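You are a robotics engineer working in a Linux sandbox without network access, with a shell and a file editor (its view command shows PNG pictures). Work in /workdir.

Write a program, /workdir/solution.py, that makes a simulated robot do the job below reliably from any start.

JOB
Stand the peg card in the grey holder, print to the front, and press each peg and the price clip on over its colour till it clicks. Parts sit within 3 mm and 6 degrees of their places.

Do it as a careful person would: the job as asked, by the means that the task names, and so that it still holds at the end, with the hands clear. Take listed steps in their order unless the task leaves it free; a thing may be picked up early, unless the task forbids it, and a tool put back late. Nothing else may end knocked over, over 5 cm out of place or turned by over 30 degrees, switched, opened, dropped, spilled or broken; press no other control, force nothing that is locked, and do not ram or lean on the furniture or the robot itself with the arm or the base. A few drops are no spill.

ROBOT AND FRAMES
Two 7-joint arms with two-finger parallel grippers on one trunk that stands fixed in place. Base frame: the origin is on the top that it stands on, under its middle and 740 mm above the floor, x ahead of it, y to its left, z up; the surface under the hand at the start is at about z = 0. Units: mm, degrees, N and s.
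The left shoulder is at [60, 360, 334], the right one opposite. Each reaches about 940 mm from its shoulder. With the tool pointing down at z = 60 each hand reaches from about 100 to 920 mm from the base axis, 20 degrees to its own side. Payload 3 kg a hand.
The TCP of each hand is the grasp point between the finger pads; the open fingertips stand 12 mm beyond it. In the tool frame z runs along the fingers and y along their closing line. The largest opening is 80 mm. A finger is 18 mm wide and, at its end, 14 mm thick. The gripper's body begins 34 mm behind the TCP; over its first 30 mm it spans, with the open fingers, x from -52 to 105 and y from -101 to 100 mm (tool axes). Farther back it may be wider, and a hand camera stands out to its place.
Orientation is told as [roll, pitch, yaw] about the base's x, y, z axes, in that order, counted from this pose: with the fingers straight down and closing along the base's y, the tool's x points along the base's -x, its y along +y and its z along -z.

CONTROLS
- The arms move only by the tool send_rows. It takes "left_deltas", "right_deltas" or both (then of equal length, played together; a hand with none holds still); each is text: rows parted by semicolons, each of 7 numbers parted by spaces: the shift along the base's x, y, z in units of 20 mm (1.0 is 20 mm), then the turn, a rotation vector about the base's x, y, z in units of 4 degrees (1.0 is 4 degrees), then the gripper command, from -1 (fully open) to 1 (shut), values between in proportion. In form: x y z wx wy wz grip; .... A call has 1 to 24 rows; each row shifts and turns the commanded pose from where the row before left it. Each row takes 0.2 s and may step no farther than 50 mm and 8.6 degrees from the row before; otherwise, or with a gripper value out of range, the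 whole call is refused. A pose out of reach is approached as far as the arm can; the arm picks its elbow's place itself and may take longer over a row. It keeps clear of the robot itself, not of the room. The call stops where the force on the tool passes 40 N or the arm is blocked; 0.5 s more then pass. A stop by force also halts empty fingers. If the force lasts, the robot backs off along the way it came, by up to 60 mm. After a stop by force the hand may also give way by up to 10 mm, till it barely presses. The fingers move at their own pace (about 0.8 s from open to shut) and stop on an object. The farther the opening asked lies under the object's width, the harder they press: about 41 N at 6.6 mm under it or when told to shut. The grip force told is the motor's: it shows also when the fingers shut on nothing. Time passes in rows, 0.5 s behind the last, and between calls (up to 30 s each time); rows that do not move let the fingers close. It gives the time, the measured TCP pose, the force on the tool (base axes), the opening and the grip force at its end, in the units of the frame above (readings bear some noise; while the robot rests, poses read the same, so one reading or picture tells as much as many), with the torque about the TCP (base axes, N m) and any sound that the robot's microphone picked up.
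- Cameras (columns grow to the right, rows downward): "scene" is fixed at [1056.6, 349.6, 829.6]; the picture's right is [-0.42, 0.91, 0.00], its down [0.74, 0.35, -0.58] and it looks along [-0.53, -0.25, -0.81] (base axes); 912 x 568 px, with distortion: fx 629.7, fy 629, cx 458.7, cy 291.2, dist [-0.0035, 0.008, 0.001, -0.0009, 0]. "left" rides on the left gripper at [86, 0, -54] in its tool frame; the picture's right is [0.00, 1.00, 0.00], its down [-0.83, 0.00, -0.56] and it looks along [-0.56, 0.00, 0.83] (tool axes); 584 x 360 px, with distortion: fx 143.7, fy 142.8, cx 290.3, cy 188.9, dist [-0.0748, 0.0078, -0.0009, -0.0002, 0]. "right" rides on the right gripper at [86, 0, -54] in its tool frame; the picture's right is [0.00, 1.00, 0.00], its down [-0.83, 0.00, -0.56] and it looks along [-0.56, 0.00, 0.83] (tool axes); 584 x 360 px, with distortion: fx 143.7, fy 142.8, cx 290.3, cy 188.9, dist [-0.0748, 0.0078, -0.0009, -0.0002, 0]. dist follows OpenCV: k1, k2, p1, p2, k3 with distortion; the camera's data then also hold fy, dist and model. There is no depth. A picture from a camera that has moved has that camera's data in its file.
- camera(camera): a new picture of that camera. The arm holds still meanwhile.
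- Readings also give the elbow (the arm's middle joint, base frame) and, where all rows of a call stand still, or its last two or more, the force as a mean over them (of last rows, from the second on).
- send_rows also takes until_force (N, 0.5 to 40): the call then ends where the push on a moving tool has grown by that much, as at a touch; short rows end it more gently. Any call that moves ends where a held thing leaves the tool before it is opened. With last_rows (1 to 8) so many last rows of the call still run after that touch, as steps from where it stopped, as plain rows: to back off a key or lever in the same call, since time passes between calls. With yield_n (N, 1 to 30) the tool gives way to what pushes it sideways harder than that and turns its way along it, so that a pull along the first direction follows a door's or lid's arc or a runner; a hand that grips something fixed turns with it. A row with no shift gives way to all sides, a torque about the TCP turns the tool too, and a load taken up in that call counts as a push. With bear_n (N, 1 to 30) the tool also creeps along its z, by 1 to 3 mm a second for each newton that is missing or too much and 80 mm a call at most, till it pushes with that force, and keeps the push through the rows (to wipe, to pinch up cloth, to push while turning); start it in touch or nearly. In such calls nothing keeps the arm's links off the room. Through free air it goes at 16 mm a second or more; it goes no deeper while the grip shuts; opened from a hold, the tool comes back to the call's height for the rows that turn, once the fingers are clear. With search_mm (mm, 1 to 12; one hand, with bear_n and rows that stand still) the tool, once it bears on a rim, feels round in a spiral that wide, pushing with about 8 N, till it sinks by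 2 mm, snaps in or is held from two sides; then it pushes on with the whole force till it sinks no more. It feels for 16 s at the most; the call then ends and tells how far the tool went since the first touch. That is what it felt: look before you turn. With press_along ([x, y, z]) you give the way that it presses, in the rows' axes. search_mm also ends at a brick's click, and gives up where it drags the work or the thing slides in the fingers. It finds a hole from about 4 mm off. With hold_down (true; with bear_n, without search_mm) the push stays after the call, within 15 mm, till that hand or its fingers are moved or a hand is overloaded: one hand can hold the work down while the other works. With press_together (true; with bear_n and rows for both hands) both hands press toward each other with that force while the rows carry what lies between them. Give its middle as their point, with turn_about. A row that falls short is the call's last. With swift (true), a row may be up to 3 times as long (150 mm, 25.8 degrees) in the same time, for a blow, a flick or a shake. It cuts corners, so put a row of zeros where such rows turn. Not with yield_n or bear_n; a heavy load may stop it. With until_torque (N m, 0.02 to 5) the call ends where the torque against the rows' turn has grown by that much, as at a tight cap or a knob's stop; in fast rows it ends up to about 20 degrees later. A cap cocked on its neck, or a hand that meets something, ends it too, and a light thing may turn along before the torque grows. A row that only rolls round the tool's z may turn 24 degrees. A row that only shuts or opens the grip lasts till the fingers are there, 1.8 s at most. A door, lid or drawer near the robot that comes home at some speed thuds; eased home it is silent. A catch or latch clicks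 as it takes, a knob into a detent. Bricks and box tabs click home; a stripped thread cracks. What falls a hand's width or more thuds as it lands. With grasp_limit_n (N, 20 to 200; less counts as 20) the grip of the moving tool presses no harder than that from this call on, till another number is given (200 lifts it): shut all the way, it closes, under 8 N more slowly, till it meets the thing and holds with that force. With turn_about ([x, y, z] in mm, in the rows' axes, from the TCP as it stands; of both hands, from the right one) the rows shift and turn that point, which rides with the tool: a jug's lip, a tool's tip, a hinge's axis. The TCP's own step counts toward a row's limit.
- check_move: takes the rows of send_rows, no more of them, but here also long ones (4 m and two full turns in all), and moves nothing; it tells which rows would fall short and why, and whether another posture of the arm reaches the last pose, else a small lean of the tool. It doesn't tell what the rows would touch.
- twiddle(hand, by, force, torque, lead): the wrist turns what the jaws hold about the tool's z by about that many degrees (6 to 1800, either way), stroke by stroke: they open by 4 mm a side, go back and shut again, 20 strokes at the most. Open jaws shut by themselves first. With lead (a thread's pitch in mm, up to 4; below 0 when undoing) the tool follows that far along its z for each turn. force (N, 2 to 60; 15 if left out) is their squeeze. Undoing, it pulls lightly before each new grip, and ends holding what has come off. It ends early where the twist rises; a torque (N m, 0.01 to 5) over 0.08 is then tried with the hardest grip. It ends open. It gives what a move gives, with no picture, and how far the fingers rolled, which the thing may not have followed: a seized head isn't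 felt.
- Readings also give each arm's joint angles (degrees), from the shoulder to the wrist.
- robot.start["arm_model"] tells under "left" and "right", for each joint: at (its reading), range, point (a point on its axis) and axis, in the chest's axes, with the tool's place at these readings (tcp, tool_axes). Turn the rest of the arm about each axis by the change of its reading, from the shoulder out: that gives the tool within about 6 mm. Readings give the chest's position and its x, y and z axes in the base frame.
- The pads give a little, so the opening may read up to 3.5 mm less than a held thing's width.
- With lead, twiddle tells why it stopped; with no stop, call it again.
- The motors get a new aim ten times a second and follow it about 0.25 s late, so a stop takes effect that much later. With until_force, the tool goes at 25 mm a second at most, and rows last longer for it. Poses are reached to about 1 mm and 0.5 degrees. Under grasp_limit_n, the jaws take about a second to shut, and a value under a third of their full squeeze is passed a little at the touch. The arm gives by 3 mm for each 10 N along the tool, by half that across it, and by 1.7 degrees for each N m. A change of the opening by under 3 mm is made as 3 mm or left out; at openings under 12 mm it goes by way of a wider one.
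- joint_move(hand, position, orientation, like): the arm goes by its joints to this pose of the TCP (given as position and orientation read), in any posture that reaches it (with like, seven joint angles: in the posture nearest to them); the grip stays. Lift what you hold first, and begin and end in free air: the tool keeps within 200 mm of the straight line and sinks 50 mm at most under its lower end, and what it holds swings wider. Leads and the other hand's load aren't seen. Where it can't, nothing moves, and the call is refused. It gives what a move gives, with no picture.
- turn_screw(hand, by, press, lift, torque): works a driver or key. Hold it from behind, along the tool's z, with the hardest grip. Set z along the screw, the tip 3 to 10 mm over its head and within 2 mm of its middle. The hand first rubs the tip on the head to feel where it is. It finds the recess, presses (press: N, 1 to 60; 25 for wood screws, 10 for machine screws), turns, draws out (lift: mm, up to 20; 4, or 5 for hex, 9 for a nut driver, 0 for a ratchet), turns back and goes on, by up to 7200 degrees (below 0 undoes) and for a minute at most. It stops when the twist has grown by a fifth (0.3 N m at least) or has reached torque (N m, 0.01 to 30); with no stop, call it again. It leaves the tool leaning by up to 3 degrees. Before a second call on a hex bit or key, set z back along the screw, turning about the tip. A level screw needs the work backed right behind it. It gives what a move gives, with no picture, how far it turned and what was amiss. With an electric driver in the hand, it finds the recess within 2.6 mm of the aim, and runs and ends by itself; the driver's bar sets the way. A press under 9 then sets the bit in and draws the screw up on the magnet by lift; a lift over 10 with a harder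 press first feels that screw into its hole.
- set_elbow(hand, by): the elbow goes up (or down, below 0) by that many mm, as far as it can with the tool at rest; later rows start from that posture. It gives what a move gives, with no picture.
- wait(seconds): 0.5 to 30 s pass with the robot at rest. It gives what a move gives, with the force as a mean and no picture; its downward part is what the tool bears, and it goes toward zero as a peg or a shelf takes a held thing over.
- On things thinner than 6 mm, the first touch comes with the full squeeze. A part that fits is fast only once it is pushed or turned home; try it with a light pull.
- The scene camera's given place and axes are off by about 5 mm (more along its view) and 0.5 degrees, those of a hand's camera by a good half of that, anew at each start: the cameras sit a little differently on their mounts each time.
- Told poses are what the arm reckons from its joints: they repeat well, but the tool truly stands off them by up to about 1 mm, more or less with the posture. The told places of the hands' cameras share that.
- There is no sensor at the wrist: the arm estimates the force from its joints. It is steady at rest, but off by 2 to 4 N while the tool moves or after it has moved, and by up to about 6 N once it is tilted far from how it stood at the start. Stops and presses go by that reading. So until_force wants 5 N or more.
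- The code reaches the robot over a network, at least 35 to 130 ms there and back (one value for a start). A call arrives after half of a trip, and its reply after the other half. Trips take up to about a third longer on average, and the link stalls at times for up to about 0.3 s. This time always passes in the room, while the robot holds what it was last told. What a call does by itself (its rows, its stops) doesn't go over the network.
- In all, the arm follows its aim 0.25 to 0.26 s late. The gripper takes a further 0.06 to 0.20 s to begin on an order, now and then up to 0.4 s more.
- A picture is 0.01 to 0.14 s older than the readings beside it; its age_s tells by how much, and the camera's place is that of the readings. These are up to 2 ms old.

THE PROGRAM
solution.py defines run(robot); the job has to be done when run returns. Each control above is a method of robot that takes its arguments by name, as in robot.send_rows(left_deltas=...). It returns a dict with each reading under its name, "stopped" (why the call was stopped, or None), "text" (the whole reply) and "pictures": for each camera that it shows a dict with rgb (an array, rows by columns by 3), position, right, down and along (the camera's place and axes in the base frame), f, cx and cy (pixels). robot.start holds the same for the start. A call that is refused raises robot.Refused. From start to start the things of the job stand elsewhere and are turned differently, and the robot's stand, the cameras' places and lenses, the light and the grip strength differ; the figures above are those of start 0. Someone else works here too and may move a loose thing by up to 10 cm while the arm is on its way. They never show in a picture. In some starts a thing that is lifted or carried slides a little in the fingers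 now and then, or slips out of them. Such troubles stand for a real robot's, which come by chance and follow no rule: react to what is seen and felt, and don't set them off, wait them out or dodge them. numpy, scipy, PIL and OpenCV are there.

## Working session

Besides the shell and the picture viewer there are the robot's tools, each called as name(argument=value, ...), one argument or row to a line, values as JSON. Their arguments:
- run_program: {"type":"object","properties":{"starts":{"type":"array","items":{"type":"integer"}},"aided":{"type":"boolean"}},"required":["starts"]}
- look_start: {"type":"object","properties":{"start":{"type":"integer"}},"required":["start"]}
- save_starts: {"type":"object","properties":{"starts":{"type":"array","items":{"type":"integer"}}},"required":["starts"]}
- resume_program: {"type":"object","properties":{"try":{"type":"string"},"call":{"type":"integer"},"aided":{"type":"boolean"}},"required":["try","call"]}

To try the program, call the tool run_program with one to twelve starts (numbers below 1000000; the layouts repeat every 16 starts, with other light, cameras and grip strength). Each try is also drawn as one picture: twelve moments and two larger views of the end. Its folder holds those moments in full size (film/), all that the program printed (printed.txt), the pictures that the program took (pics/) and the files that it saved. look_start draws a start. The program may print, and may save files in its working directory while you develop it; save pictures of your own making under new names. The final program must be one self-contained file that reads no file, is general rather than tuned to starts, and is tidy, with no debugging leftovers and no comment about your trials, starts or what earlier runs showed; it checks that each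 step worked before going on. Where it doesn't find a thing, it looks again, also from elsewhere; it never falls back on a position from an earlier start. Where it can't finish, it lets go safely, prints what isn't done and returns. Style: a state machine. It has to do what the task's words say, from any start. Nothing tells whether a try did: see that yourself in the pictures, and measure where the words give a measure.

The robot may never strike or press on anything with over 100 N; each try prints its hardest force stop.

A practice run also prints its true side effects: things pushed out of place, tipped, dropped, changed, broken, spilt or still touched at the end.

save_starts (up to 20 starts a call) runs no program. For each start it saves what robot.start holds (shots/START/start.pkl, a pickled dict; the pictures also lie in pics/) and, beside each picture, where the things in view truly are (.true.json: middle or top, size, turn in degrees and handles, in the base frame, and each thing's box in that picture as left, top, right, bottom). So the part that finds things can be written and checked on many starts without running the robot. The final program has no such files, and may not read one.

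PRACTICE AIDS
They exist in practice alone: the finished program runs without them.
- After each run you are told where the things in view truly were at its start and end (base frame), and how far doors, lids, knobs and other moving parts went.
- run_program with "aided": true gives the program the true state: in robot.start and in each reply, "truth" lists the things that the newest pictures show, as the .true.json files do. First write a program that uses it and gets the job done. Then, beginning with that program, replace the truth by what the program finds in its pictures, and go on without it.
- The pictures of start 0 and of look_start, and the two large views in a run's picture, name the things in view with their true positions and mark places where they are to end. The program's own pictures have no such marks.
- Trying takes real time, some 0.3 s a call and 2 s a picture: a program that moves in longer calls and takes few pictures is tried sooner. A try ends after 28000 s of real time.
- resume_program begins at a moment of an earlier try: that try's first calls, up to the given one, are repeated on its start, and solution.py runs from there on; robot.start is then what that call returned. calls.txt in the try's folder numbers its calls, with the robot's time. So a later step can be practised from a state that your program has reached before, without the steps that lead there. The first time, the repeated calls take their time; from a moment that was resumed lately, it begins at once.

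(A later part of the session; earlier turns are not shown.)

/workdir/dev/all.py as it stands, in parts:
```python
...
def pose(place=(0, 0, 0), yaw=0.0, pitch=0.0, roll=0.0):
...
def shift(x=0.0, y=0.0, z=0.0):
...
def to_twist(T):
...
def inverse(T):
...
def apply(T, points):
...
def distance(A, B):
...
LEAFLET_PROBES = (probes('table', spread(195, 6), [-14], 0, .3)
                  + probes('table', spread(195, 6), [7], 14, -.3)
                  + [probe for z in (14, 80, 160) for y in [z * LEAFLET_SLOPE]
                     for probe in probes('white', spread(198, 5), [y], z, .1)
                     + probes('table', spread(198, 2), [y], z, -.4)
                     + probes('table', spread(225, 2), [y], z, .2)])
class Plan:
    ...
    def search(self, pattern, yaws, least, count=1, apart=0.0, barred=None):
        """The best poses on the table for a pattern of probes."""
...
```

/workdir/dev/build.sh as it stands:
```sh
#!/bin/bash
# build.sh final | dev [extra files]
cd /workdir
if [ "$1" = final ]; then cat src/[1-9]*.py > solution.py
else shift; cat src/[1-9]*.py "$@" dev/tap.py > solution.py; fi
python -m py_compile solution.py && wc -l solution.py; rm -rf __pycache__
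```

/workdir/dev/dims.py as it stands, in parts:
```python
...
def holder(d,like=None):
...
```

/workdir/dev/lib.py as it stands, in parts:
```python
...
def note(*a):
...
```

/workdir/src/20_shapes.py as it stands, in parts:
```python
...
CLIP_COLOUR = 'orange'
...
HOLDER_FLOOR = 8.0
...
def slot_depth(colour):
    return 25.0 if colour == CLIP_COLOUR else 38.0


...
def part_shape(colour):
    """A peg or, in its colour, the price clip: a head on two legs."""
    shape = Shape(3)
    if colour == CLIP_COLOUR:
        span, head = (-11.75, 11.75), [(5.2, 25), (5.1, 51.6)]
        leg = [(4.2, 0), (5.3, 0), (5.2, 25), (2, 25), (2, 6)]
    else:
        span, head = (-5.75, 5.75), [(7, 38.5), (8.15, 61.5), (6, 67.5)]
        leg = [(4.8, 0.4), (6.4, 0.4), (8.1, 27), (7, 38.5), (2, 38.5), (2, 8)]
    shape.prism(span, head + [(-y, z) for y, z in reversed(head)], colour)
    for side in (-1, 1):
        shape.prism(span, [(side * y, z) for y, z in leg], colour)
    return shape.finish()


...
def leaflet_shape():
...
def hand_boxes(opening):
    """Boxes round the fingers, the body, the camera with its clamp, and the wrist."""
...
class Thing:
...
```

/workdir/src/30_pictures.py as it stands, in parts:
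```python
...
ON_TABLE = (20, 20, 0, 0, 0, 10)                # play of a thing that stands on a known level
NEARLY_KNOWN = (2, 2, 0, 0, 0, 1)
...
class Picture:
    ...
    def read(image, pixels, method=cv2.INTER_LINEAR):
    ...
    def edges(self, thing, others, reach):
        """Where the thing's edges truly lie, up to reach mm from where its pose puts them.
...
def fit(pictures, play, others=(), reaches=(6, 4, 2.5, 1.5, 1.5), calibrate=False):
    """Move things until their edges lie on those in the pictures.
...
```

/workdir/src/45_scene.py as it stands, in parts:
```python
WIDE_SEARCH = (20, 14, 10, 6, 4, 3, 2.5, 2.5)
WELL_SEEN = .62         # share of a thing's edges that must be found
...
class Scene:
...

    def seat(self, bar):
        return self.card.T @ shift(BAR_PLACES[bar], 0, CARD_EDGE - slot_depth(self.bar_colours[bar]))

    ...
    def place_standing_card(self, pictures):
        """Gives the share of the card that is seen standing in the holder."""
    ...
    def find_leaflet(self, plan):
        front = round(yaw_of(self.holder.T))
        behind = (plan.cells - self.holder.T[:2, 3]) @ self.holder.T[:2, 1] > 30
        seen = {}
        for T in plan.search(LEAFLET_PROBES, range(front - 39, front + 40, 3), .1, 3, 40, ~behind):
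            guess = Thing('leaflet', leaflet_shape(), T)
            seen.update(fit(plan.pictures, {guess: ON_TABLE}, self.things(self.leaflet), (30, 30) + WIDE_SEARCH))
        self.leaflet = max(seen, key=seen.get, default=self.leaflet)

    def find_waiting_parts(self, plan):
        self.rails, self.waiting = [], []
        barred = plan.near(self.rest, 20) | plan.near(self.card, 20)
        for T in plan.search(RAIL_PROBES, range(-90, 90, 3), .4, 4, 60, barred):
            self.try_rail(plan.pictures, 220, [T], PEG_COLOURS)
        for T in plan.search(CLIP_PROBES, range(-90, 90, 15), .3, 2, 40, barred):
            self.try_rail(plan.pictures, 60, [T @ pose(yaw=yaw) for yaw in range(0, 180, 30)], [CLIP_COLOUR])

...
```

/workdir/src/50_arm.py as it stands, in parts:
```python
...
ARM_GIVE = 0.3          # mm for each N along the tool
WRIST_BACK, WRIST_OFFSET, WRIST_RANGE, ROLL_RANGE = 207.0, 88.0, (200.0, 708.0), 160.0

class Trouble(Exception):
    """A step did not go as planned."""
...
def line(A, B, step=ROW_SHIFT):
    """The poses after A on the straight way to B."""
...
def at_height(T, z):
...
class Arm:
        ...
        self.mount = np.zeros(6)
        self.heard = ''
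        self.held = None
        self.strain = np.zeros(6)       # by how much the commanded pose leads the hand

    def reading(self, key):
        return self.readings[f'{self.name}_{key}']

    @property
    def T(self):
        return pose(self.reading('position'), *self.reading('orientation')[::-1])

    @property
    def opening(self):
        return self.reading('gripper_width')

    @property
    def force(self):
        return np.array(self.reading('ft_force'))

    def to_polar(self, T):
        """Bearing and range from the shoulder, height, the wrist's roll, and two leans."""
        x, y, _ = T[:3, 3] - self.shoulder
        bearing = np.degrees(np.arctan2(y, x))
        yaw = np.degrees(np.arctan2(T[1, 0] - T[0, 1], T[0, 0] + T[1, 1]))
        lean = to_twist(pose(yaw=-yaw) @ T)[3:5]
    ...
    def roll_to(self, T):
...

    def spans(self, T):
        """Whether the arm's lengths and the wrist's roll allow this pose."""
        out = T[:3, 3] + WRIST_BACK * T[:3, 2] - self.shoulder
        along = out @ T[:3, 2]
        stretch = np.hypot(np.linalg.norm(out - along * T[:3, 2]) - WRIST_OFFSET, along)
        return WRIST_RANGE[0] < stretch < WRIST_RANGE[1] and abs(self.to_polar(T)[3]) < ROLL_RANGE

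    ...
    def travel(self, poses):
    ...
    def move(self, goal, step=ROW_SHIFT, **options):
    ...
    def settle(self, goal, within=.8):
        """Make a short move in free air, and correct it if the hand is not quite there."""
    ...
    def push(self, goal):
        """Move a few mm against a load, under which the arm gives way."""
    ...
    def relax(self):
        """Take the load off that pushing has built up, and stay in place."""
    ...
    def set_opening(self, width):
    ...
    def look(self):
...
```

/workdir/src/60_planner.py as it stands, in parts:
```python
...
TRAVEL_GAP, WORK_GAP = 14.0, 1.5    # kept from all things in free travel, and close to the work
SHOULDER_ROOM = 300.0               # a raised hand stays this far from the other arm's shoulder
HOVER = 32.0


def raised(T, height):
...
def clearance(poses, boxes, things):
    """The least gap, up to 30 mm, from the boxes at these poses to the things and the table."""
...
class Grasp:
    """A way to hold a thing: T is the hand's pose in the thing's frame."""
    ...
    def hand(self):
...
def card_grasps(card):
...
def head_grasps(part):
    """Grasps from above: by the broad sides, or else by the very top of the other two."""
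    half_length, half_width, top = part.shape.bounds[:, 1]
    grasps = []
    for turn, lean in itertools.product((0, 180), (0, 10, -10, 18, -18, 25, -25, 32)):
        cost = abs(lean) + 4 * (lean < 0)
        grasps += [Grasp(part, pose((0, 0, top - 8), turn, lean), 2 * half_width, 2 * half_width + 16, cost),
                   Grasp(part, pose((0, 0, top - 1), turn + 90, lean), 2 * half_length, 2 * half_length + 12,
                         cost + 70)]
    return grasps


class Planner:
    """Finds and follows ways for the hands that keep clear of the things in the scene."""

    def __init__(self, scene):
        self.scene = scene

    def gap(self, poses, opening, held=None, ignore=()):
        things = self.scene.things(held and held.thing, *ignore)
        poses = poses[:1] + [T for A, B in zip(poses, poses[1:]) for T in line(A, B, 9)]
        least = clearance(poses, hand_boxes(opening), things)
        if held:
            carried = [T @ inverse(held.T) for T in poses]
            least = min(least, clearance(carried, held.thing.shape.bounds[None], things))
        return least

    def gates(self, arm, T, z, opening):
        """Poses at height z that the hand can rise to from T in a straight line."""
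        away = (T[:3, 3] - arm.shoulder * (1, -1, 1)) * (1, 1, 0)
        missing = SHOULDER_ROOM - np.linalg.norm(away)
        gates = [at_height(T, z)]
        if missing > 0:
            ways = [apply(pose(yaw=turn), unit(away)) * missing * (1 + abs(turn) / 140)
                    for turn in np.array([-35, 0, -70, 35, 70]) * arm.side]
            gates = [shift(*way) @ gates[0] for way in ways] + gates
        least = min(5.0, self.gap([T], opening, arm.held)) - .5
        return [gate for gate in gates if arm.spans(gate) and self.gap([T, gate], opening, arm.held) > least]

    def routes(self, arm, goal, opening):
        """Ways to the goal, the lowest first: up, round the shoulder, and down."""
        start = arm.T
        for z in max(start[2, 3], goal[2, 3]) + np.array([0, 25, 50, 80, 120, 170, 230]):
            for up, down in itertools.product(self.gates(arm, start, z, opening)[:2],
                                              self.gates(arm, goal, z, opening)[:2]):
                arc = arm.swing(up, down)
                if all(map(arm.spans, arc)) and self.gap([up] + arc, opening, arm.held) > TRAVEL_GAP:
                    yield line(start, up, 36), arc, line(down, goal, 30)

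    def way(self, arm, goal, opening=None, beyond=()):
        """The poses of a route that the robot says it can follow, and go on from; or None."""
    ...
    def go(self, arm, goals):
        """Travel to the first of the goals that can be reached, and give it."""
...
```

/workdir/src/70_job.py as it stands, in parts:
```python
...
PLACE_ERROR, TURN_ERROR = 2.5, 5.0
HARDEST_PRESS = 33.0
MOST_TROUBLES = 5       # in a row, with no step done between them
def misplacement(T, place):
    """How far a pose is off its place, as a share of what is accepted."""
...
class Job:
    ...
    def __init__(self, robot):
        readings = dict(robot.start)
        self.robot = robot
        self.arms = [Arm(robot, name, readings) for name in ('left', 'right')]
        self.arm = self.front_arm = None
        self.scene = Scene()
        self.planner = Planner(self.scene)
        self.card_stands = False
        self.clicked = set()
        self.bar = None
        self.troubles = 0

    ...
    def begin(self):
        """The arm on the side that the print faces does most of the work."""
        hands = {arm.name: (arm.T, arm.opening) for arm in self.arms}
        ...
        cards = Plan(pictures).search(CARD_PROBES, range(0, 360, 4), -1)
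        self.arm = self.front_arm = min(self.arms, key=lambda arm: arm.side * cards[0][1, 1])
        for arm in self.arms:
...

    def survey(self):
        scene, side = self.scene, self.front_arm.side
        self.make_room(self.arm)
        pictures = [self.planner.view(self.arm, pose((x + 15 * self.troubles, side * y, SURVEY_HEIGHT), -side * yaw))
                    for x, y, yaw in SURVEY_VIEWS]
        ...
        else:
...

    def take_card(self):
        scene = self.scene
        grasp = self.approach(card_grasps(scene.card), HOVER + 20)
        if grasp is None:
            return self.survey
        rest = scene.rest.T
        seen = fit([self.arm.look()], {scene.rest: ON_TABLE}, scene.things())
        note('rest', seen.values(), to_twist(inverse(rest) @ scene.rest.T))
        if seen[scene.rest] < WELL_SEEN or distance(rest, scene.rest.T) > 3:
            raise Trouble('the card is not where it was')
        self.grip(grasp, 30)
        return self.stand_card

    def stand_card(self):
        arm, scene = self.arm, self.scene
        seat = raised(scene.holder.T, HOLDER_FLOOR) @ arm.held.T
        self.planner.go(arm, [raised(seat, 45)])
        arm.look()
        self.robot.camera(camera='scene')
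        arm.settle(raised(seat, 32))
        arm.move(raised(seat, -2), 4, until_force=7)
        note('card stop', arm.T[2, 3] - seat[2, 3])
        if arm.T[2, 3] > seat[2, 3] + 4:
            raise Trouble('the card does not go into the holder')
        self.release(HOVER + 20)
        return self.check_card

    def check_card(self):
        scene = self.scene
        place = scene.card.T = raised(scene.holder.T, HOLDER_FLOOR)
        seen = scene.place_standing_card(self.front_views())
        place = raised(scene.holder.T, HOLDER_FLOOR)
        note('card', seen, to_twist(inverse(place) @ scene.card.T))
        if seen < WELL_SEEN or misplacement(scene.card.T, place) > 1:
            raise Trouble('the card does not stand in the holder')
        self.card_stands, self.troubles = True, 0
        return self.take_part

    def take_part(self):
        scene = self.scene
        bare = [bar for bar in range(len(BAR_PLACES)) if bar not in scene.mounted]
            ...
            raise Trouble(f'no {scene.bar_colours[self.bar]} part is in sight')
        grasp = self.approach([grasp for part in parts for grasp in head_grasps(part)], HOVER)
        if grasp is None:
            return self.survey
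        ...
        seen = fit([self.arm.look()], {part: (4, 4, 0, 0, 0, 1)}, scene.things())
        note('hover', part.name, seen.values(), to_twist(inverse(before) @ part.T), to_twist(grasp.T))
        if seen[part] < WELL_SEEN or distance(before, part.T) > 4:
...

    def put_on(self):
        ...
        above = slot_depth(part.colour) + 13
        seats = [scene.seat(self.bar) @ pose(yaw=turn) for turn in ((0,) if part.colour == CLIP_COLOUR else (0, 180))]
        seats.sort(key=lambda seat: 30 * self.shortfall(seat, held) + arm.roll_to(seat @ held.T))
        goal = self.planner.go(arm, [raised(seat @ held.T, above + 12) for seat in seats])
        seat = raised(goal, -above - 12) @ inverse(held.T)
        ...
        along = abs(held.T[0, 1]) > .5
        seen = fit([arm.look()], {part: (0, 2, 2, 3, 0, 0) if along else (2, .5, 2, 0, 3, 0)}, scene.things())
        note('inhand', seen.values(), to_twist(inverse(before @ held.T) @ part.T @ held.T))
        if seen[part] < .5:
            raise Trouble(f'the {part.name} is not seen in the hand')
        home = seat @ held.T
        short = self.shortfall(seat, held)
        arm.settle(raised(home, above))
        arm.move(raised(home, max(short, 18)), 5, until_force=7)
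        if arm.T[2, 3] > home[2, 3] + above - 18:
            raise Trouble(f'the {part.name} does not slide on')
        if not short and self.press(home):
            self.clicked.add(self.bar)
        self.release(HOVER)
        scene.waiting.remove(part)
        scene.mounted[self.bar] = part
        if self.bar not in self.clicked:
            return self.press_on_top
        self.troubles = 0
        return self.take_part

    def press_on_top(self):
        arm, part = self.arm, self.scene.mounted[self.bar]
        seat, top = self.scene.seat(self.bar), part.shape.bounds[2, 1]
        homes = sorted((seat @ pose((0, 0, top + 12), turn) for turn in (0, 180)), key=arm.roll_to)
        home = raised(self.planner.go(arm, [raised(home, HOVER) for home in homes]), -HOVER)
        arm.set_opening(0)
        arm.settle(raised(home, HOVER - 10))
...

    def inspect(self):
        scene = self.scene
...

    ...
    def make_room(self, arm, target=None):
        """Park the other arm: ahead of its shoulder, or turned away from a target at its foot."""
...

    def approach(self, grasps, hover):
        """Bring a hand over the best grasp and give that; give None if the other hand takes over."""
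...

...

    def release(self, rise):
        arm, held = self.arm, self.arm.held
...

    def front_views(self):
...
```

```bash
cd /workdir && grep -v camera runs/012*/notes.txt | cut -c1-130
```

```text
  #1 t199 r [534.3, -49.7, 195.6] [-0.1, 0.2, 90.2] F [-1.4, 0.0, 1.3] w 11.5 24.0   
  #2 t200 r [534.2, -49.9, 194.4] [-0.1, 0.2, 90.2] F [-1.5, 0.2, 1.9] w 11.5 24.5   
  #3 t201 r [534.2, -49.8, 193.2] [0.4, 0.0, 89.7] F [-1.4, 0.1, 2.5] w 11.5 23.9   
  #4 t203 r [533.8, -50.4, 160.6] [-0.2, -0.3, 90.2] F [-0.9, -0.6, 2.5] w 11.5 24.3 {'until_force': 7}  
PEG [([534.0, -50.0, 128.0], 1, [94.0, 162.0])]
  #6 t204 r [534.1, -50.2, 157.7] [-0.1, 0.2, 89.7] F [-0.5, 0.2, 1.7] w 11.5 24.4   
  #7 t205 r [534.5, -49.3, 154.8] [-0.1, 0.2, 90.2] F [-1.2, -0.1, 2.3] w 11.5 23.8   
  #8 t206 r [534.5, -49.4, 154.8] [-0.1, 0.2, 90.2] F [-1.2, -0.1, 2.3] w 11.5 23.5   
PEG [([535.0, -49.0, 122.0], 0, [88.0, 156.0])]
  #10 t206 r [534.5, -49.4, 154.8] [-0.1, 0.2, 90.2] F [-1.2, 0.0, 2.4] w 20.5 0.0   
PEG [([535.0, -49.0, 109.0], 0, [75.0, 143.0])]
PEG [([535.0, -49.0, 109.0], 0, [75.0, 143.0])]
  #14 t218 r [534.5, -49.4, 154.8] [-0.1, 0.2, 90.2] F [-1.1, -0.1, 2.4] w 10.8 24.0   
  #15 t219 r [534.5, -49.8, 153.7] [-0.2, 0.1, 89.7] F [-0.8, 0.3, 6.8] w 10.8 23.4   
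  #16 t220 r [535.2, -49.0, 153.8] [0.1, -0.1, 90.2] F [-2.2, -0.7, 12.1] w 10.8 24.3   
  #17 t221 r [535.1, -49.3, 153.5] [-0.3, 0.0, 89.7] F [-0.5, 0.3, 17.0] w 10.8 24.0   
  #18 t222 r [535.0, -50.5, 152.3] [-0.2, 0.1, 90.2] F [0.6, 0.6, 20.9] w 10.8 24.1   
  #19 t223 r [535.0, -50.0, 151.5] [-0.2, 0.1, 90.2] F [-1.0, 0.7, 23.2] w 10.8 24.4   
  #20 t224 r [535.0, -49.7, 151.7] [-0.1, 0.2, 90.2] F [-1.2, 0.6, 2.4] w 10.8 23.8   
PEG [([535.0, -50.0, 109.0], 0, [75.0, 143.0])]
  #22 t225 r [536.0, -50.0, 151.5] [-0.1, 0.2, 90.2] F [-1.1, 0.8, 1.8] w 20.1 0.0   
PEG [([535.0, -50.0, 109.0], 0, [75.0, 143.0])]
PEG [([535.0, -50.0, 109.0], 0, [75.0, 143.0])]
  #26 t237 r [536.0, -49.9, 151.5] [-0.1, 0.2, 90.2] F [-1.1, 0.8, 1.9] w 10.8 24.0   
  #27 t238 r [536.0, -50.0, 151.5] [-0.1, 0.2, 90.2] F [-1.1, 0.8, 1.8] w 20.1 0.0   
  #28 t239 r [533.6, -49.9, 181.5] [-0.2, 0.1, 89.7] F [0.7, 0.3, -0.6] w 20.1 0.0   
  #29 t242 r [534.6, -49.9, 185.1] [0.0, 0.1, -179.7] F [0.3, 0.5, -0.3] w 31.9 0.1   
  #30 t244 r [534.9, -49.8, 145.0] [0.0, 0.1, -180.0] F [0.8, 0.4, 3.5] w 31.9 0.1 {'until_force': 9}  
  #31 t246 r [535.0, -49.8, 145.1] [0.0, 0.1, -180.0] F [0.8, 0.3, 3.7] w 15.8 23.7   
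PEG [([535.0, -50.0, 109.0], 0, [75.0, 143.0])]
  #33 t246 r [535.2, -49.5, 145.1] [0.0, 0.2, -180.0] F [0.0, 0.5, 10.4] w 15.8 24.8   
  #34 t248 r [535.3, -49.3, 145.0] [0.2, -0.1, -180.0] F [-0.3, 0.8, 14.7] w 15.8 24.1   
  #35 t248 r [534.8, -50.6, 144.7] [-0.3, 0.1, -180.0] F [1.8, 1.9, 20.2] w 15.8 24.4   
  #36 t249 r [534.9, -49.2, 144.2] [-0.3, 0.1, -180.0] F [-2.0, 1.4, 24.8] w 15.8 23.8   
  #37 t250 r [535.0, -49.4, 143.7] [0.1, 0.1, -179.9] F [0.0, 0.7, 30.0] w 15.8 24.1   
  #38 t251 r [535.0, -49.9, 143.2] [0.1, 0.3, -179.9] F [0.5, 0.4, 33.8] w 15.8 24.0   
PEG [([535.0, -50.0, 109.0], 0, [75.0, 143.0])]
  #40 t252 r [533.1, -50.9, 134.9] [-0.1, -0.2, 179.6] F [1.5, 1.4, 25.7] w 16.1 24.0   
PEG [([535.0, -51.0, 109.0], 0, [75.0, 143.0])]
  #42 t254 r [533.0, -50.8, 135.1] [0.0, -0.4, 179.6] F [-0.2, 0.5, 4.9] w 16.1 24.0   
PEG [([535.0, -51.0, 109.0], 0, [75.0, 143.0])]
  #44 t255 r [534.4, -49.2, 135.2] [0.3, -0.4, 179.8] F [-9.9, 0.0, 8.7] w 16.1 24.0   
  #45 t255 r [537.0, -49.7, 135.1] [-0.2, 0.2, 180.0] F [-8.0, -0.3, 11.1] w 16.1 24.5   
  #46 t256 r [536.9, -49.6, 135.2] [-0.1, 0.2, 180.0] F [-1.3, -0.3, 4.8] w 16.1 24.0   
PEG [([535.0, -50.0, 110.0], 7, [75.0, 144.0])]
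  #48 t257 r [533.8, -50.5, 135.1] [-0.2, 0.5, 179.9] F [3.5, 0.4, 6.1] w 16.1 24.1   
  #49 t258 r [533.0, -49.9, 135.3] [0.1, 0.1, 179.8] F [9.2, 0.4, 6.1] w 16.1 23.8   
  #50 t259 r [533.0, -50.3, 135.3] [0.2, 0.2, 179.8] F [0.8, 0.7, 4.9] w 16.1 23.9   
PEG [([531.0, -51.0, 110.0], 7, [75.0, 144.0])]
  #52 t260 r [534.8, -49.8, 135.2] [-0.3, -0.1, 179.9] F [-1.7, 0.6, 6.3] w 16.1 23.8   
  #53 t261 r [535.0, -50.0, 135.1] [-0.2, 0.1, 179.9] F [-1.0, 1.1, 8.0] w 16.1 24.5   
  #54 t262 r [535.2, -50.0, 135.2] [-0.2, 0.0, 179.9] F [-1.1, 0.9, 4.0] w 16.1 24.1   
PEG [([533.0, -50.0, 110.0], 7, [75.0, 144.0])]
  #56 t263 r [535.1, -50.1, 134.2] [-0.2, 0.0, 179.9] F [-0.2, 0.6, 0.8] w 32.2 0.1   
  #57 t264 r [534.7, -50.3, 195.7] [-0.2, 0.0, 179.9] F [0.6, -0.1, -1.5] w 32.2 0.0   
PEG [([534.0, -50.0, 109.0], 0, [75.0, 143.0])]
```

```bash
cd /workdir && sed -i 's/534.3/555.3/g' dev/e7.py && dev/build.sh dev dev/e7.py
```

```text
1271 solution.py
```

resume_program(
  try="009_start11",
  call=174,
  aided=true,
)

```text
start 11: the program ran to its end; ended at 258 s after 53 calls; force stops 0; side effects: none; picture: runs/013_start11/film.png
truly, at the start (base frame, mm): peg card middle [531.0, 67.0, 65.0], turned -18.0 degrees; red peg middle [429.0, -166.0, 46.0], turned -17.0 degrees; yellow peg middle [257.0, -114.0, 46.0], turned -17.0 degrees; green peg middle [709.0, -179.0, 46.0], turned -9.0 degrees; blue peg middle [638.0, -168.0, 46.0], turned -9.0 degrees; red peg middle [744.0, -184.0, 46.0], turned -9.0 degrees; yellow peg middle [360.0, -145.0, 46.0], turned -17.0 degrees; green peg middle [291.0, -125.0, 46.0], turned -17.0 degrees; blue peg middle [602.0, -163.0, 46.0], turned -9.0 degrees; red peg middle [673.0, -174.0, 46.0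], turned -9.0 degrees; yellow peg middle [326.0, -135.0, 46.0], turned -17.0 degrees; green peg middle [780.0, -190.0, 46.0], turned -9.0 degrees; blue peg middle [395.0, -156.0, 46.0], turned -17.0 degrees; price clip middle [741.0, -49.0, 38.0], turned 18.0 degrees; peg rail middle [343.0, -140.0, 15.0], turned -17.0 degrees; leaflet middle [615.0, 289.0, 133.0], turned -2.0 degrees
truly, at the end (base frame, mm): peg card middle [500.0, -50.0, 63.0], turned 0.0 degrees; red peg middle [367.0, -50.0, 110.0], turned 0.0 degrees; yellow peg middle [388.0, -50.0, 110.0], turned 0.0 degrees; green peg middle [709.0, -179.0, 46.0], turned -9.0 degrees; blue peg middle [638.0, -168.0, 46.0], turned -9.0 degrees; red peg middle [744.0, -184.0, 46.0], turned -9.0 degrees; yellow peg middle [556.0, -50.0, 109.0], turned 0.0 degrees; green peg middle [409.0, -50.0, 110.0], turned 0.0 degrees; blue peg middle [430.0, -50.0, 110.0], turned 0.0 degrees; red peg middle [451.0, -50.0, 110.0], turned 0.0 degrees; yellow peg middle [326.0, -135.0, 46.0], turned -17.0 degrees; green peg middle [780.0, -190.0, 46.0], turned -9.0 degrees; blue peg middle [395.0, -156.0, 46.0], turned -17.0 degrees; price clip middle [741.0, -49.0, 38.0], turned 18.0 degrees; card rest middle [531.0, 67.0, 14.0], turned -18.0 degrees; peg rail middle [691.0, -176.0, 15.0], turned -9.0 degrees
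```

```bash
cd /workdir && grep -v camera runs/013*/notes.txt | cut -c1-130
```

```text
  #1 t199 r [555.0, -50.0, 196.2] [0.1, 0.2, 90.2] F [-1.4, 0.0, 1.1] w 11.5 24.0   
  #2 t200 r [555.4, -50.1, 193.5] [0.1, 0.2, 90.2] F [-1.7, 0.0, 2.3] w 11.5 24.5   
  #3 t202 r [555.9, -49.8, 161.8] [-0.2, -0.3, 89.7] F [-0.7, 0.2, 6.0] w 11.5 23.9 {'until_force': 7}  
PEG [([556.0, -50.0, 129.0], 1, [95.0, 163.0])]
  #5 t203 r [555.3, -49.8, 158.8] [-0.2, 0.2, 90.2] F [-0.6, -1.2, 4.8] w 11.5 23.9   
  #6 t204 r [555.5, -49.7, 157.6] [0.1, 0.0, 89.8] F [0.0, -1.4, 6.6] w 11.5 24.4   
  #7 t205 r [555.6, -49.7, 156.6] [0.0, -0.1, 89.7] F [-0.9, -1.2, 11.3] w 11.5 23.7   
  #8 t206 r [555.2, -50.1, 152.5] [-0.3, -0.1, 90.3] F [0.1, 0.4, 11.3] w 11.5 23.5   
  #9 t207 r [555.2, -49.8, 152.5] [-0.2, 0.0, 90.3] F [-0.7, 0.3, 6.4] w 11.5 24.2   
PEG [([556.0, -50.0, 120.0], 0, [86.0, 154.0])]
  #11 t208 r [555.0, -49.7, 151.5] [-0.2, 0.0, 90.3] F [-0.6, 0.1, 2.7] w 20.5 0.0   
PEG [([556.0, -50.0, 120.0], 0, [86.0, 154.0])]
PEG [([556.0, -50.0, 120.0], 0, [86.0, 154.0])]
  #15 t219 r [555.0, -49.7, 151.6] [-0.2, 0.0, 90.3] F [-0.6, 0.0, 2.8] w 11.5 24.2   
  #16 t220 r [555.0, -49.7, 151.6] [-0.2, 0.0, 90.3] F [-0.7, 0.0, 2.8] w 11.5 23.7   
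PEG [([555.0, -50.0, 120.0], 1, [86.0, 154.0])]
  #18 t221 r [555.0, -49.7, 151.6] [-0.2, 0.0, 90.3] F [-0.7, 0.0, 2.7] w 20.5 0.1   
PEG [([555.0, -50.0, 120.0], 1, [86.0, 154.0])]
PEG [([555.0, -50.0, 120.0], 1, [86.0, 154.0])]
  #22 t233 r [555.0, -49.7, 151.6] [-0.2, 0.0, 90.3] F [-0.5, -0.1, 2.8] w 11.5 23.9   
  #23 t234 r [555.0, -49.7, 151.5] [-0.2, 0.0, 90.3] F [-0.6, 0.0, 2.7] w 20.5 0.0   
  #24 t235 r [555.4, -50.5, 181.5] [-0.3, 0.0, 90.3] F [-0.4, -0.2, -0.5] w 20.5 0.0   
  #25 t238 r [554.9, -50.7, 184.8] [0.2, 0.3, 179.7] F [1.2, 0.0, 1.6] w 32.5 0.2   
  #26 t240 r [555.4, -49.5, 144.5] [0.1, -0.1, 179.9] F [-0.4, 0.0, 3.4] w 32.5 0.0 {'until_force': 9}  
  #27 t241 r [555.4, -49.5, 144.7] [0.1, -0.1, 179.9] F [-0.3, 0.0, 3.7] w 16.1 24.6   
PEG [([555.0, -50.0, 120.0], 0, [86.0, 154.0])]
  #29 t242 r [555.5, -49.6, 144.6] [0.1, 0.0, 179.9] F [-1.0, 0.2, 8.9] w 16.1 24.2   
  #30 t243 r [555.8, -50.0, 143.1] [0.0, 0.0, 179.9] F [-1.6, 0.7, 11.2] w 16.1 23.8   
  #31 t244 r [555.8, -50.4, 140.0] [-0.2, 0.1, -179.8] F [0.8, 0.7, 11.5] w 16.1 24.5   
  #32 t245 r [555.7, -49.9, 137.4] [-0.2, 0.0, -179.8] F [1.3, 0.4, 11.1] w 16.1 24.1   
  #33 t246 r [555.9, -50.3, 134.4] [0.1, 0.1, -179.8] F [0.3, 0.7, 11.1] w 16.1 23.8  snap 
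PEG [([556.0, -50.0, 110.0], 1, [75.0, 144.0])]
  #35 t247 r [555.5, -50.3, 133.9] [-0.1, 0.0, 179.6] F [1.0, 0.4, 16.5] w 16.1 24.0   
PEG [([556.0, -50.0, 109.0], 1, [75.0, 143.0])]
  #37 t248 r [555.6, -50.5, 134.0] [-0.2, 0.0, 179.6] F [-0.4, 0.9, 3.0] w 16.1 24.1   
PEG [([556.0, -50.0, 109.0], 1, [75.0, 143.0])]
  #39 t249 r [557.0, -50.1, 134.1] [0.0, -0.2, -179.9] F [-5.2, 0.6, 3.1] w 16.1 23.9   
  #40 t250 r [557.5, -49.7, 134.5] [0.0, -0.4, -179.9] F [-6.7, -0.2, 3.4] w 16.1 23.9   
  #41 t251 r [557.5, -49.7, 134.6] [0.0, -0.4, -179.8] F [-4.2, 0.4, 1.8] w 16.1 24.5   
PEG [([557.0, -50.0, 110.0], 0, [76.0, 144.0])]
  #43 t252 r [554.0, -50.1, 134.5] [0.0, 0.2, -179.9] F [1.9, -0.3, -0.2] w 16.1 24.1   
  #44 t252 r [553.7, -50.3, 134.9] [-0.1, 0.4, -179.9] F [5.1, 0.2, 1.1] w 16.1 24.1   
  #45 t253 r [553.9, -50.3, 134.6] [0.0, 0.3, -179.9] F [1.2, -0.6, 0.1] w 16.1 24.4   
PEG [([554.0, -50.0, 110.0], 1, [76.0, 144.0])]
  #47 t254 r [555.6, -49.9, 134.1] [-0.2, -0.1, -179.9] F [0.0, -0.5, 0.7] w 16.1 23.7   
  #48 t255 r [555.7, -50.1, 134.2] [-0.2, -0.1, -179.9] F [0.0, -0.5, 0.7] w 16.1 24.0   
  #49 t256 r [555.7, -50.1, 134.2] [-0.2, -0.1, -179.9] F [0.1, -0.5, 0.7] w 16.1 24.1   
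PEG [([556.0, -50.0, 109.0], 1, [75.0, 143.0])]
  #51 t257 r [555.7, -50.1, 134.2] [-0.2, -0.1, -179.9] F [0.1, -0.6, 0.7] w 31.9 0.1   
  #52 t258 r [555.5, -50.2, 195.3] [-0.2, -0.1, -179.9] F [-0.4, 0.3, 0.5] w 31.9 0.1   
PEG [([556.0, -50.0, 109.0], 0, [75.0, 143.0])]
```

```bash
cd /workdir && python - <<'E'
p='src/30_pictures.py'; s=open(p).read()
s+='''def best_fit(pictures, thing, guesses, play, others, reaches, enough=.88):
    """Fit the thing from one guess after another, and keep the best. Gives its share of edges."""
    best, best_T = 0.0, thing.T
    for thing.T in guesses:
        seen = fit(pictures, {thing: play}, others, reaches)[thing]
        if seen > best:
            best, best_T = seen, thing.T
        if best > enough:
            break
    thing.T = best_T
    return best


'''
open(p,'w').write(s)
p='src/20_shapes.py'; s=open(p).read()
s=s.replace("return 25.0 if colour == CLIP_COLOUR else 38.0","return 22.0 if colour == CLIP_COLOUR else 38.0")
s=s.replace("[(5.2, 25), (5.1, 51.6)]","[(5.2, 22), (5.1, 51.6)]").replace("(5.2, 25), (2, 25), (2, 6)]","(5.2, 22), (2, 22), (2, 6)]")
open(p,'w').write(s)
p='src/45_scene.py'; s=open(p).read()
a=s.index("        seen = {}\n"); b=s.index("    def find_waiting_parts")
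s=s[:a]+'''        guesses = plan.search(LEAFLET_PROBES, range(front - 39, front + 40, 3), .1, 3, 40, ~behind)
        if guesses:
            self.leaflet = Thing('leaflet', leaflet_shape(), guesses[0])
            best_fit(plan.pictures, self.leaflet, guesses, ON_TABLE, self.things(), (30, 30) + WIDE_SEARCH)

'''+s[b:]
open(p,'w').write(s)

p='src/60_planner.py'; s=open(p).read()
a=s.index("    def gap(self"); b=s.index("    def gates(self")
s=s[:a]+'''    def gap(self, arm, poses, opening, ignore=()):
        """The least gap on a way, for the hand, the wrist behind it, and what it holds."""
        held = arm.held
        things = self.scene.things(held and held.thing, *ignore)
        poses = poses[:1] + [T for A, B in zip(poses, poses[1:]) for T in line(A, B, 9)]
        bodies = [(poses, hand_boxes(opening)), (map(arm.wrist_frame, poses), WRIST_BOX)]
        if held:
            bodies.append(([T @ inverse(held.T) for T in poses], held.thing.shape.bounds[None]))
        return min(clearance(*body, things) for body in bodies)

'''+s[b:]
s=s.replace("self.gap([T], opening, arm.held)","self.gap(arm, [T], opening)").replace("self.gap([T, gate], opening, arm.held)","self.gap(arm, [T, gate], opening)").replace("self.gap([up] + arc, opening, arm.held)","self.gap(arm, [up] + arc, opening)")
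s=s.replace("HOVER = 32.0\n","HOVER = 32.0\nWRIST_BOX = np.array([((0, 145), (-85, 85), (152, 270))])\n")
s=s.replace("top - 1), turn + 90","top + 3.5), turn + 90")
open(p,'w').write(s)
p='src/50_arm.py'; s=open(p).read()
s=s.replace('''    def spans(self, T):''','''    def wrist_frame(self, T):
        """The hand's frame, rolled till its x points toward the shoulder."""
        x, y, _ = apply(inverse(T), self.shoulder)
        return T @ pose(yaw=np.degrees(np.arctan2(y, x)))

    def spans(self, T):''')
s=s.replace('''        out = T[:3, 3] + WRIST_BACK * T[:3, 2] - self.shoulder
        along = out @ T[:3, 2]
        stretch = np.hypot(np.linalg.norm(out - along * T[:3, 2]) - WRIST_OFFSET, along)
''','''        stretch = np.linalg.norm(apply(self.wrist_frame(T), WRIST) - self.shoulder)
''')
s=s.replace("WRIST_BACK, WRIST_OFFSET, WRIST_RANGE, ROLL_RANGE = 207.0, 88.0, (200.0, 708.0), 160.0","WRIST = (88.0, 0.0, 207.0)      # the forearm's end in the wrist's frame\nWRIST_RANGE = (200.0, 708.0)    # its distance from the shoulder\nROLL_RANGE = 160.0")
open(p,'w').write(s)

p='src/70_job.py'; s=open(p).read()
a=s.index("    def take_card(self):"); b=s.index("    def take_part(self):")
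s=s[:a]+'''    def take_card(self):
        """A hand sees a card that it holds only edge on, so one carries while the other watches."""
        scene = self.scene
        self.planner.go(self.front_arm, [scene.holder.T @ pose((x, -205, 230), 90, -25) for x in (0, 50, -50)])
        grasp = self.approach(card_grasps(scene.card), HOVER + 20, [self.back_arm])
        before = scene.card.T
        seen = fit([self.front_arm.look()], {scene.card: NEARLY_KNOWN}, scene.things())
        note('rest', *seen.values(), to_twist(inverse(before) @ scene.card.T))
        if seen[scene.card] < WELL_SEEN or distance(before, scene.card.T) > 4:
            raise Trouble('the card is not where it was')
        self.grip(grasp, 30)
        return self.stand_card

    def stand_card(self):
        arm, scene = self.arm, self.scene
        self.planner.go(arm, [raised(scene.card_seat @ arm.held.T, 45)])
        for _ in range(5):
            miss = self.watch_card(30)
            if miss[0] < .6 and miss[1] < 1.5 and miss[2] < 3:
                break
            arm.move(raised(scene.card_seat @ arm.held.T, 30), 8)
        for height in (12, -1.5):
            arm.move(raised(scene.card_seat @ arm.held.T, height), 3, until_force=7)
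            if self.watch_card(max(height, 0))[2] > 3:
                raise Trouble('the card does not go into the holder')
        self.release(HOVER + 20)
        return self.check_card

    def check_card(self):
        scene = self.scene
        self.arm = self.front_arm
        self.make_room(self.arm)
        seen = scene.place_standing_card(self.front_views())
        note('card', seen, to_twist(inverse(scene.card_seat) @ scene.card.T))
        if seen < WELL_SEEN or misplacement(scene.card.T, scene.card_seat) > 1:
            raise Trouble('the card does not stand in the holder')
        self.card_stands, self.troubles = True, 0
        return self.take_part

'''+s[b:]
a=s.index("        home = seat @ held.T\n"); b=s.index("    def inspect(self):")
s=s[:a]+'''        home = seat @ held.T
        arm.settle(raised(home, above))
        arm.move(raised(home, 19), 5, until_force=7)
        if arm.T[2, 3] > home[2, 3] + 26:
            raise Trouble(f'the {part.name} does not slide on')
        self.press(home, self.shortfall(arm, seat, held))
        self.release(HOVER)
        scene.waiting.remove(part)
        scene.mounted[self.bar] = part
        return self.take_part if self.bar in self.clicked else self.press_home

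    def press_home(self):
        """Take a part that sits on the card lower down, by its broad sides, and press it on."""
        arm, part = self.arm, self.scene.mounted[self.bar]
        grasp = self.approach(waist_grasps(part), HOVER + 18, [arm])
        self.grip(grasp, 0)
        seat = min(self.scene.seats(self.bar), key=lambda seat: misplacement(part.T, seat))
        self.press(seat @ grasp.T)
        self.release(HOVER + 18)
        return self.take_part

'''+s[b:]
s=s.replace('''        seats = [scene.seat(self.bar) @ pose(yaw=turn) for turn in ((0,) if part.colour == CLIP_COLOUR else (0, 180))]
        seats.sort(key=lambda seat: 30 * self.shortfall(seat, held) + arm.roll_to(seat @ held.T))
''','''        seats = sorted(scene.seats(self.bar),
                       key=lambda seat: 30 * self.shortfall(arm, seat, held) + arm.roll_to(seat @ held.T))
''')
s=s.replace('''for grasp in head_grasps(part)], HOVER)
        if grasp is None:''','''for grasp in head_grasps(part)], HOVER, self.arms)
        if grasp is None:''')
a=s.index("    def approach(self"); b=s.index("    def release(self")
s=s[:a]+'''    def approach(self, grasps, hover, arms):
        """Bring a hand over the best grasp and give that; give None if the other hand takes over."""
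        options = [(grasp.cost + arm.roll_to(grasp.hand) / 60 + 25 * (arm is not self.arm)
                    + 10 * (arm is not self.front_arm), arm, grasp)
                   for arm in arms for grasp in grasps if arm.spans(grasp.hand)]
        for _, arm, grasp in sorted(options, key=lambda option: option[0]):
            above = raised(grasp.hand, hover)
            if (self.planner.gap(arm, [above, grasp.hand], grasp.opening, [grasp.thing]) < WORK_GAP + 1
                    or not self.can_deliver(arm, grasp)):
                continue
            if len(arms) > 1:
                self.make_room(arm, grasp.hand)
            poses = self.planner.way(arm, above, max(grasp.opening, arm.opening), [grasp.hand])
            if poses:
                taking_over, self.arm = len(arms) > 1 and arm is not self.arm, arm
                if taking_over:
                    return None
                arm.asked_opening = grasp.opening
                arm.travel(poses)
                return grasp
        raise Trouble(f'the {grasps[0].thing.name} is out of reach')

    def can_deliver(self, arm, grasp):
        if grasp.thing is self.scene.card:
            return arm.spans(self.scene.card_seat @ grasp.T)
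        return any(self.shortfall(arm, seat, grasp) <= HALF_ON for seat in self.scene.seats(self.bar))

    def shortfall(self, arm, seat, grasp):
        """How far short of its seat a part must be let go, for the hand to keep clear."""
        for height, lowest in ((0, -3), (HALF_ON, HALF_ON)):
            T = raised(seat @ grasp.T, lowest)
            if arm.spans(T) and clearance([T], hand_boxes(grasp.opening), self.scene.things(grasp.thing)) > WORK_GAP:
                return height
        return np.inf

    def watch_card(self, height):
        """Measure how the card lies in the hand. Gives how far its feet are off a place over the seat."""
        arm, scene, pictures = self.arm, self.scene, [self.front_arm.look()]
        card = scene.card
        card.T = arm.T @ inverse(arm.held.T)
        fit(pictures, {scene.holder: NEARLY_KNOWN}, scene.things(), (3, 2, 2))
        guesses = [arm.T @ pose((x, 0, 0), 0, pitch) @ inverse(arm.held.T)
                   for pitch in (0, 7, -7, 14, -14) for x in (0, 10, -10)]
        seen = best_fit(pictures, card, guesses, (10, 1, 10, .3, 8, .5), scene.things(), WIDE_SEARCH[1:], .8)
        if seen < WELL_SEEN:
            raise Trouble('the card is not seen in the hand')
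        arm.held.T = inverse(card.T) @ arm.T
        feet = np.array([(-150, 0, 0), (150, 0, 0)])
        miss = apply(inverse(raised(scene.card_seat, height)) @ card.T, feet) - feet
        note('watch', round(seen, 2), miss.ravel(), to_twist(arm.held.T))
        return np.abs(miss).max(0)

    def grip(self, grasp, lift):
        arm, name = self.arm, grasp.thing.name
        arm.settle(at_height(grasp.hand, arm.T[2, 3] - 8), 1.5)
        if arm.move(grasp.hand, 6, until_force=9):
            raise Trouble(f'the fingers met something over the {name}')
        arm.settle(grasp.hand, 1.2)
        arm.set_opening(0)
        if not grasp.width - 2 < arm.opening < grasp.width + 2:
            raise Trouble(f'the fingers missed the {name}')
        error = (inverse(grasp.hand) @ arm.T)[:3, 3]
        grasp.T = grasp.T @ shift(error[0], 0, error[2])
        arm.held = grasp
        stopped = lift and arm.move(raised(grasp.hand, lift), 10)
        if stopped or abs(arm.opening - grasp.width) > 2:
            raise Trouble(f'the {name} did not come up: {stopped}')

    def press(self, home, short=0):
        """Push straight down, step by step, till the part clicks or is that far short of home."""
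        arm = self.arm
        unloaded, heard = min(arm.force[2], 3), ''
        for _ in range(25):
            height = arm.T[2, 3] - home[2, 3]
            if height < (short + .7 if short else -3) or arm.force[2] - unloaded > HARDEST_PRESS:
                break
            last = 'snap' in heard
            stopped = arm.push(raised(home, max(height - (2 if last else 3.5), short - 1 if short else -5)))
            heard += arm.heard
            if stopped or last:
                break
        note('press', heard, round(arm.T[2, 3] - home[2, 3], 1), round(arm.force[2] - unloaded))
        arm.relax()
        if 'snap' in heard:
            self.clicked.add(self.bar)
            self.troubles = 0

'''+s[b:]
s=s.replace("HARDEST_PRESS = 33.0","HARDEST_PRESS = 29.0\nHALF_ON = 11.0          # this far short of its seat a part already stays upright")
s=s.replace("self.arm = self.front_arm = None","self.arm = self.front_arm = self.back_arm = None")
s=s.replace("self.arm = self.front_arm = min(self.arms, key=lambda arm: arm.side * cards[0][1, 1])","self.front_arm, self.back_arm = sorted(self.arms, key=lambda arm: arm.side * cards[0][1, 1])\n        self.arm = self.front_arm")
s=s.replace("        self.make_room(self.arm)\n        pictures","        if not self.card_stands:\n            self.arm = self.front_arm\n        self.make_room(self.arm)\n        pictures")
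s=s.replace("part.name, seen.values(),","part.name, round(seen[part], 2),").replace("'inhand', seen.values(),","'inhand', round(seen[part], 2),")
s=s.replace("        seen = fit([arm.look()], {part: (0, 2","        self.robot.camera(camera='scene')\n        seen = fit([arm.look()], {part: (0, 2")
open(p,'w').write(s)

p='src/45_scene.py'; s=open(p).read()
s=s.replace('''    def seat(self, bar):''','''    @property
    def card_seat(self):
        return self.holder.T @ shift(z=HOLDER_FLOOR)

    def seats(self, bar):
        """A peg may sit either way round; the clip shows its price to the front."""
        turns = (0,) if self.bar_colours[bar] == CLIP_COLOUR else (0, 180)
        return [self.seat(bar) @ pose(yaw=turn) for turn in turns]

    def seat(self, bar):''')
open(p,'w').write(s)
p='src/60_planner.py'; s=open(p).read()
s=s.replace('''class Planner:''','''def waist_grasps(part):
    _, half_width, top = part.shape.bounds[:, 1]
    return [Grasp(part, pose((0, 0, top - 25), turn), 2 * half_width, 2 * half_width + 16) for turn in (0, 180)]


class Planner:''')
open(p,'w').write(s)
E
cat > dev/rep.py <<'E'
"""rep.py RUNPREFIX : summary per try"""
from lib import *
import re
for run in sorted(glob.glob('/workdir/runs/%s*'%sys.argv[1]),key=lambda r:int(r.split('start')[1])):
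    N=open(run+'/notes.txt').read().split('\n')
    F=np.array([[float(v) for v in re.findall(r'-?\d+\.\d*',l)] for l in N if l.startswith('final')][-13:])
    print(run[14:],'calls',sum(l.startswith('  #') for l in N),'surveys',sum(l.startswith('survey') for l in N),'clicked',sum('True' in l for l in [l for l in N if l.startswith('final')][-13:]),
      ('sup %.2f worst %s'%(F[:,0].min(),np.abs(F[:,1:]).max(0).round(1))) if len(F) else '')
    for i,l in enumerate(N):
        if l.startswith(('TROUBLE','Traceback','REFUSED')): print('    ',[m for m in N[:i] if m.startswith('  #')][-1].split()[0],l[:150])
        if l.startswith('inhand'):
            v=np.array([float(v) for v in re.findall(r'-?\d+\.\d*',l)])
            if np.abs(v[1:7]).max()>4 or v[0]<.8: print('    ',[m for m in N[:i] if m.startswith('  #')][-1].split()[0],l[:150])
E
dev/build.sh dev
```

```text
1297 solution.py
```

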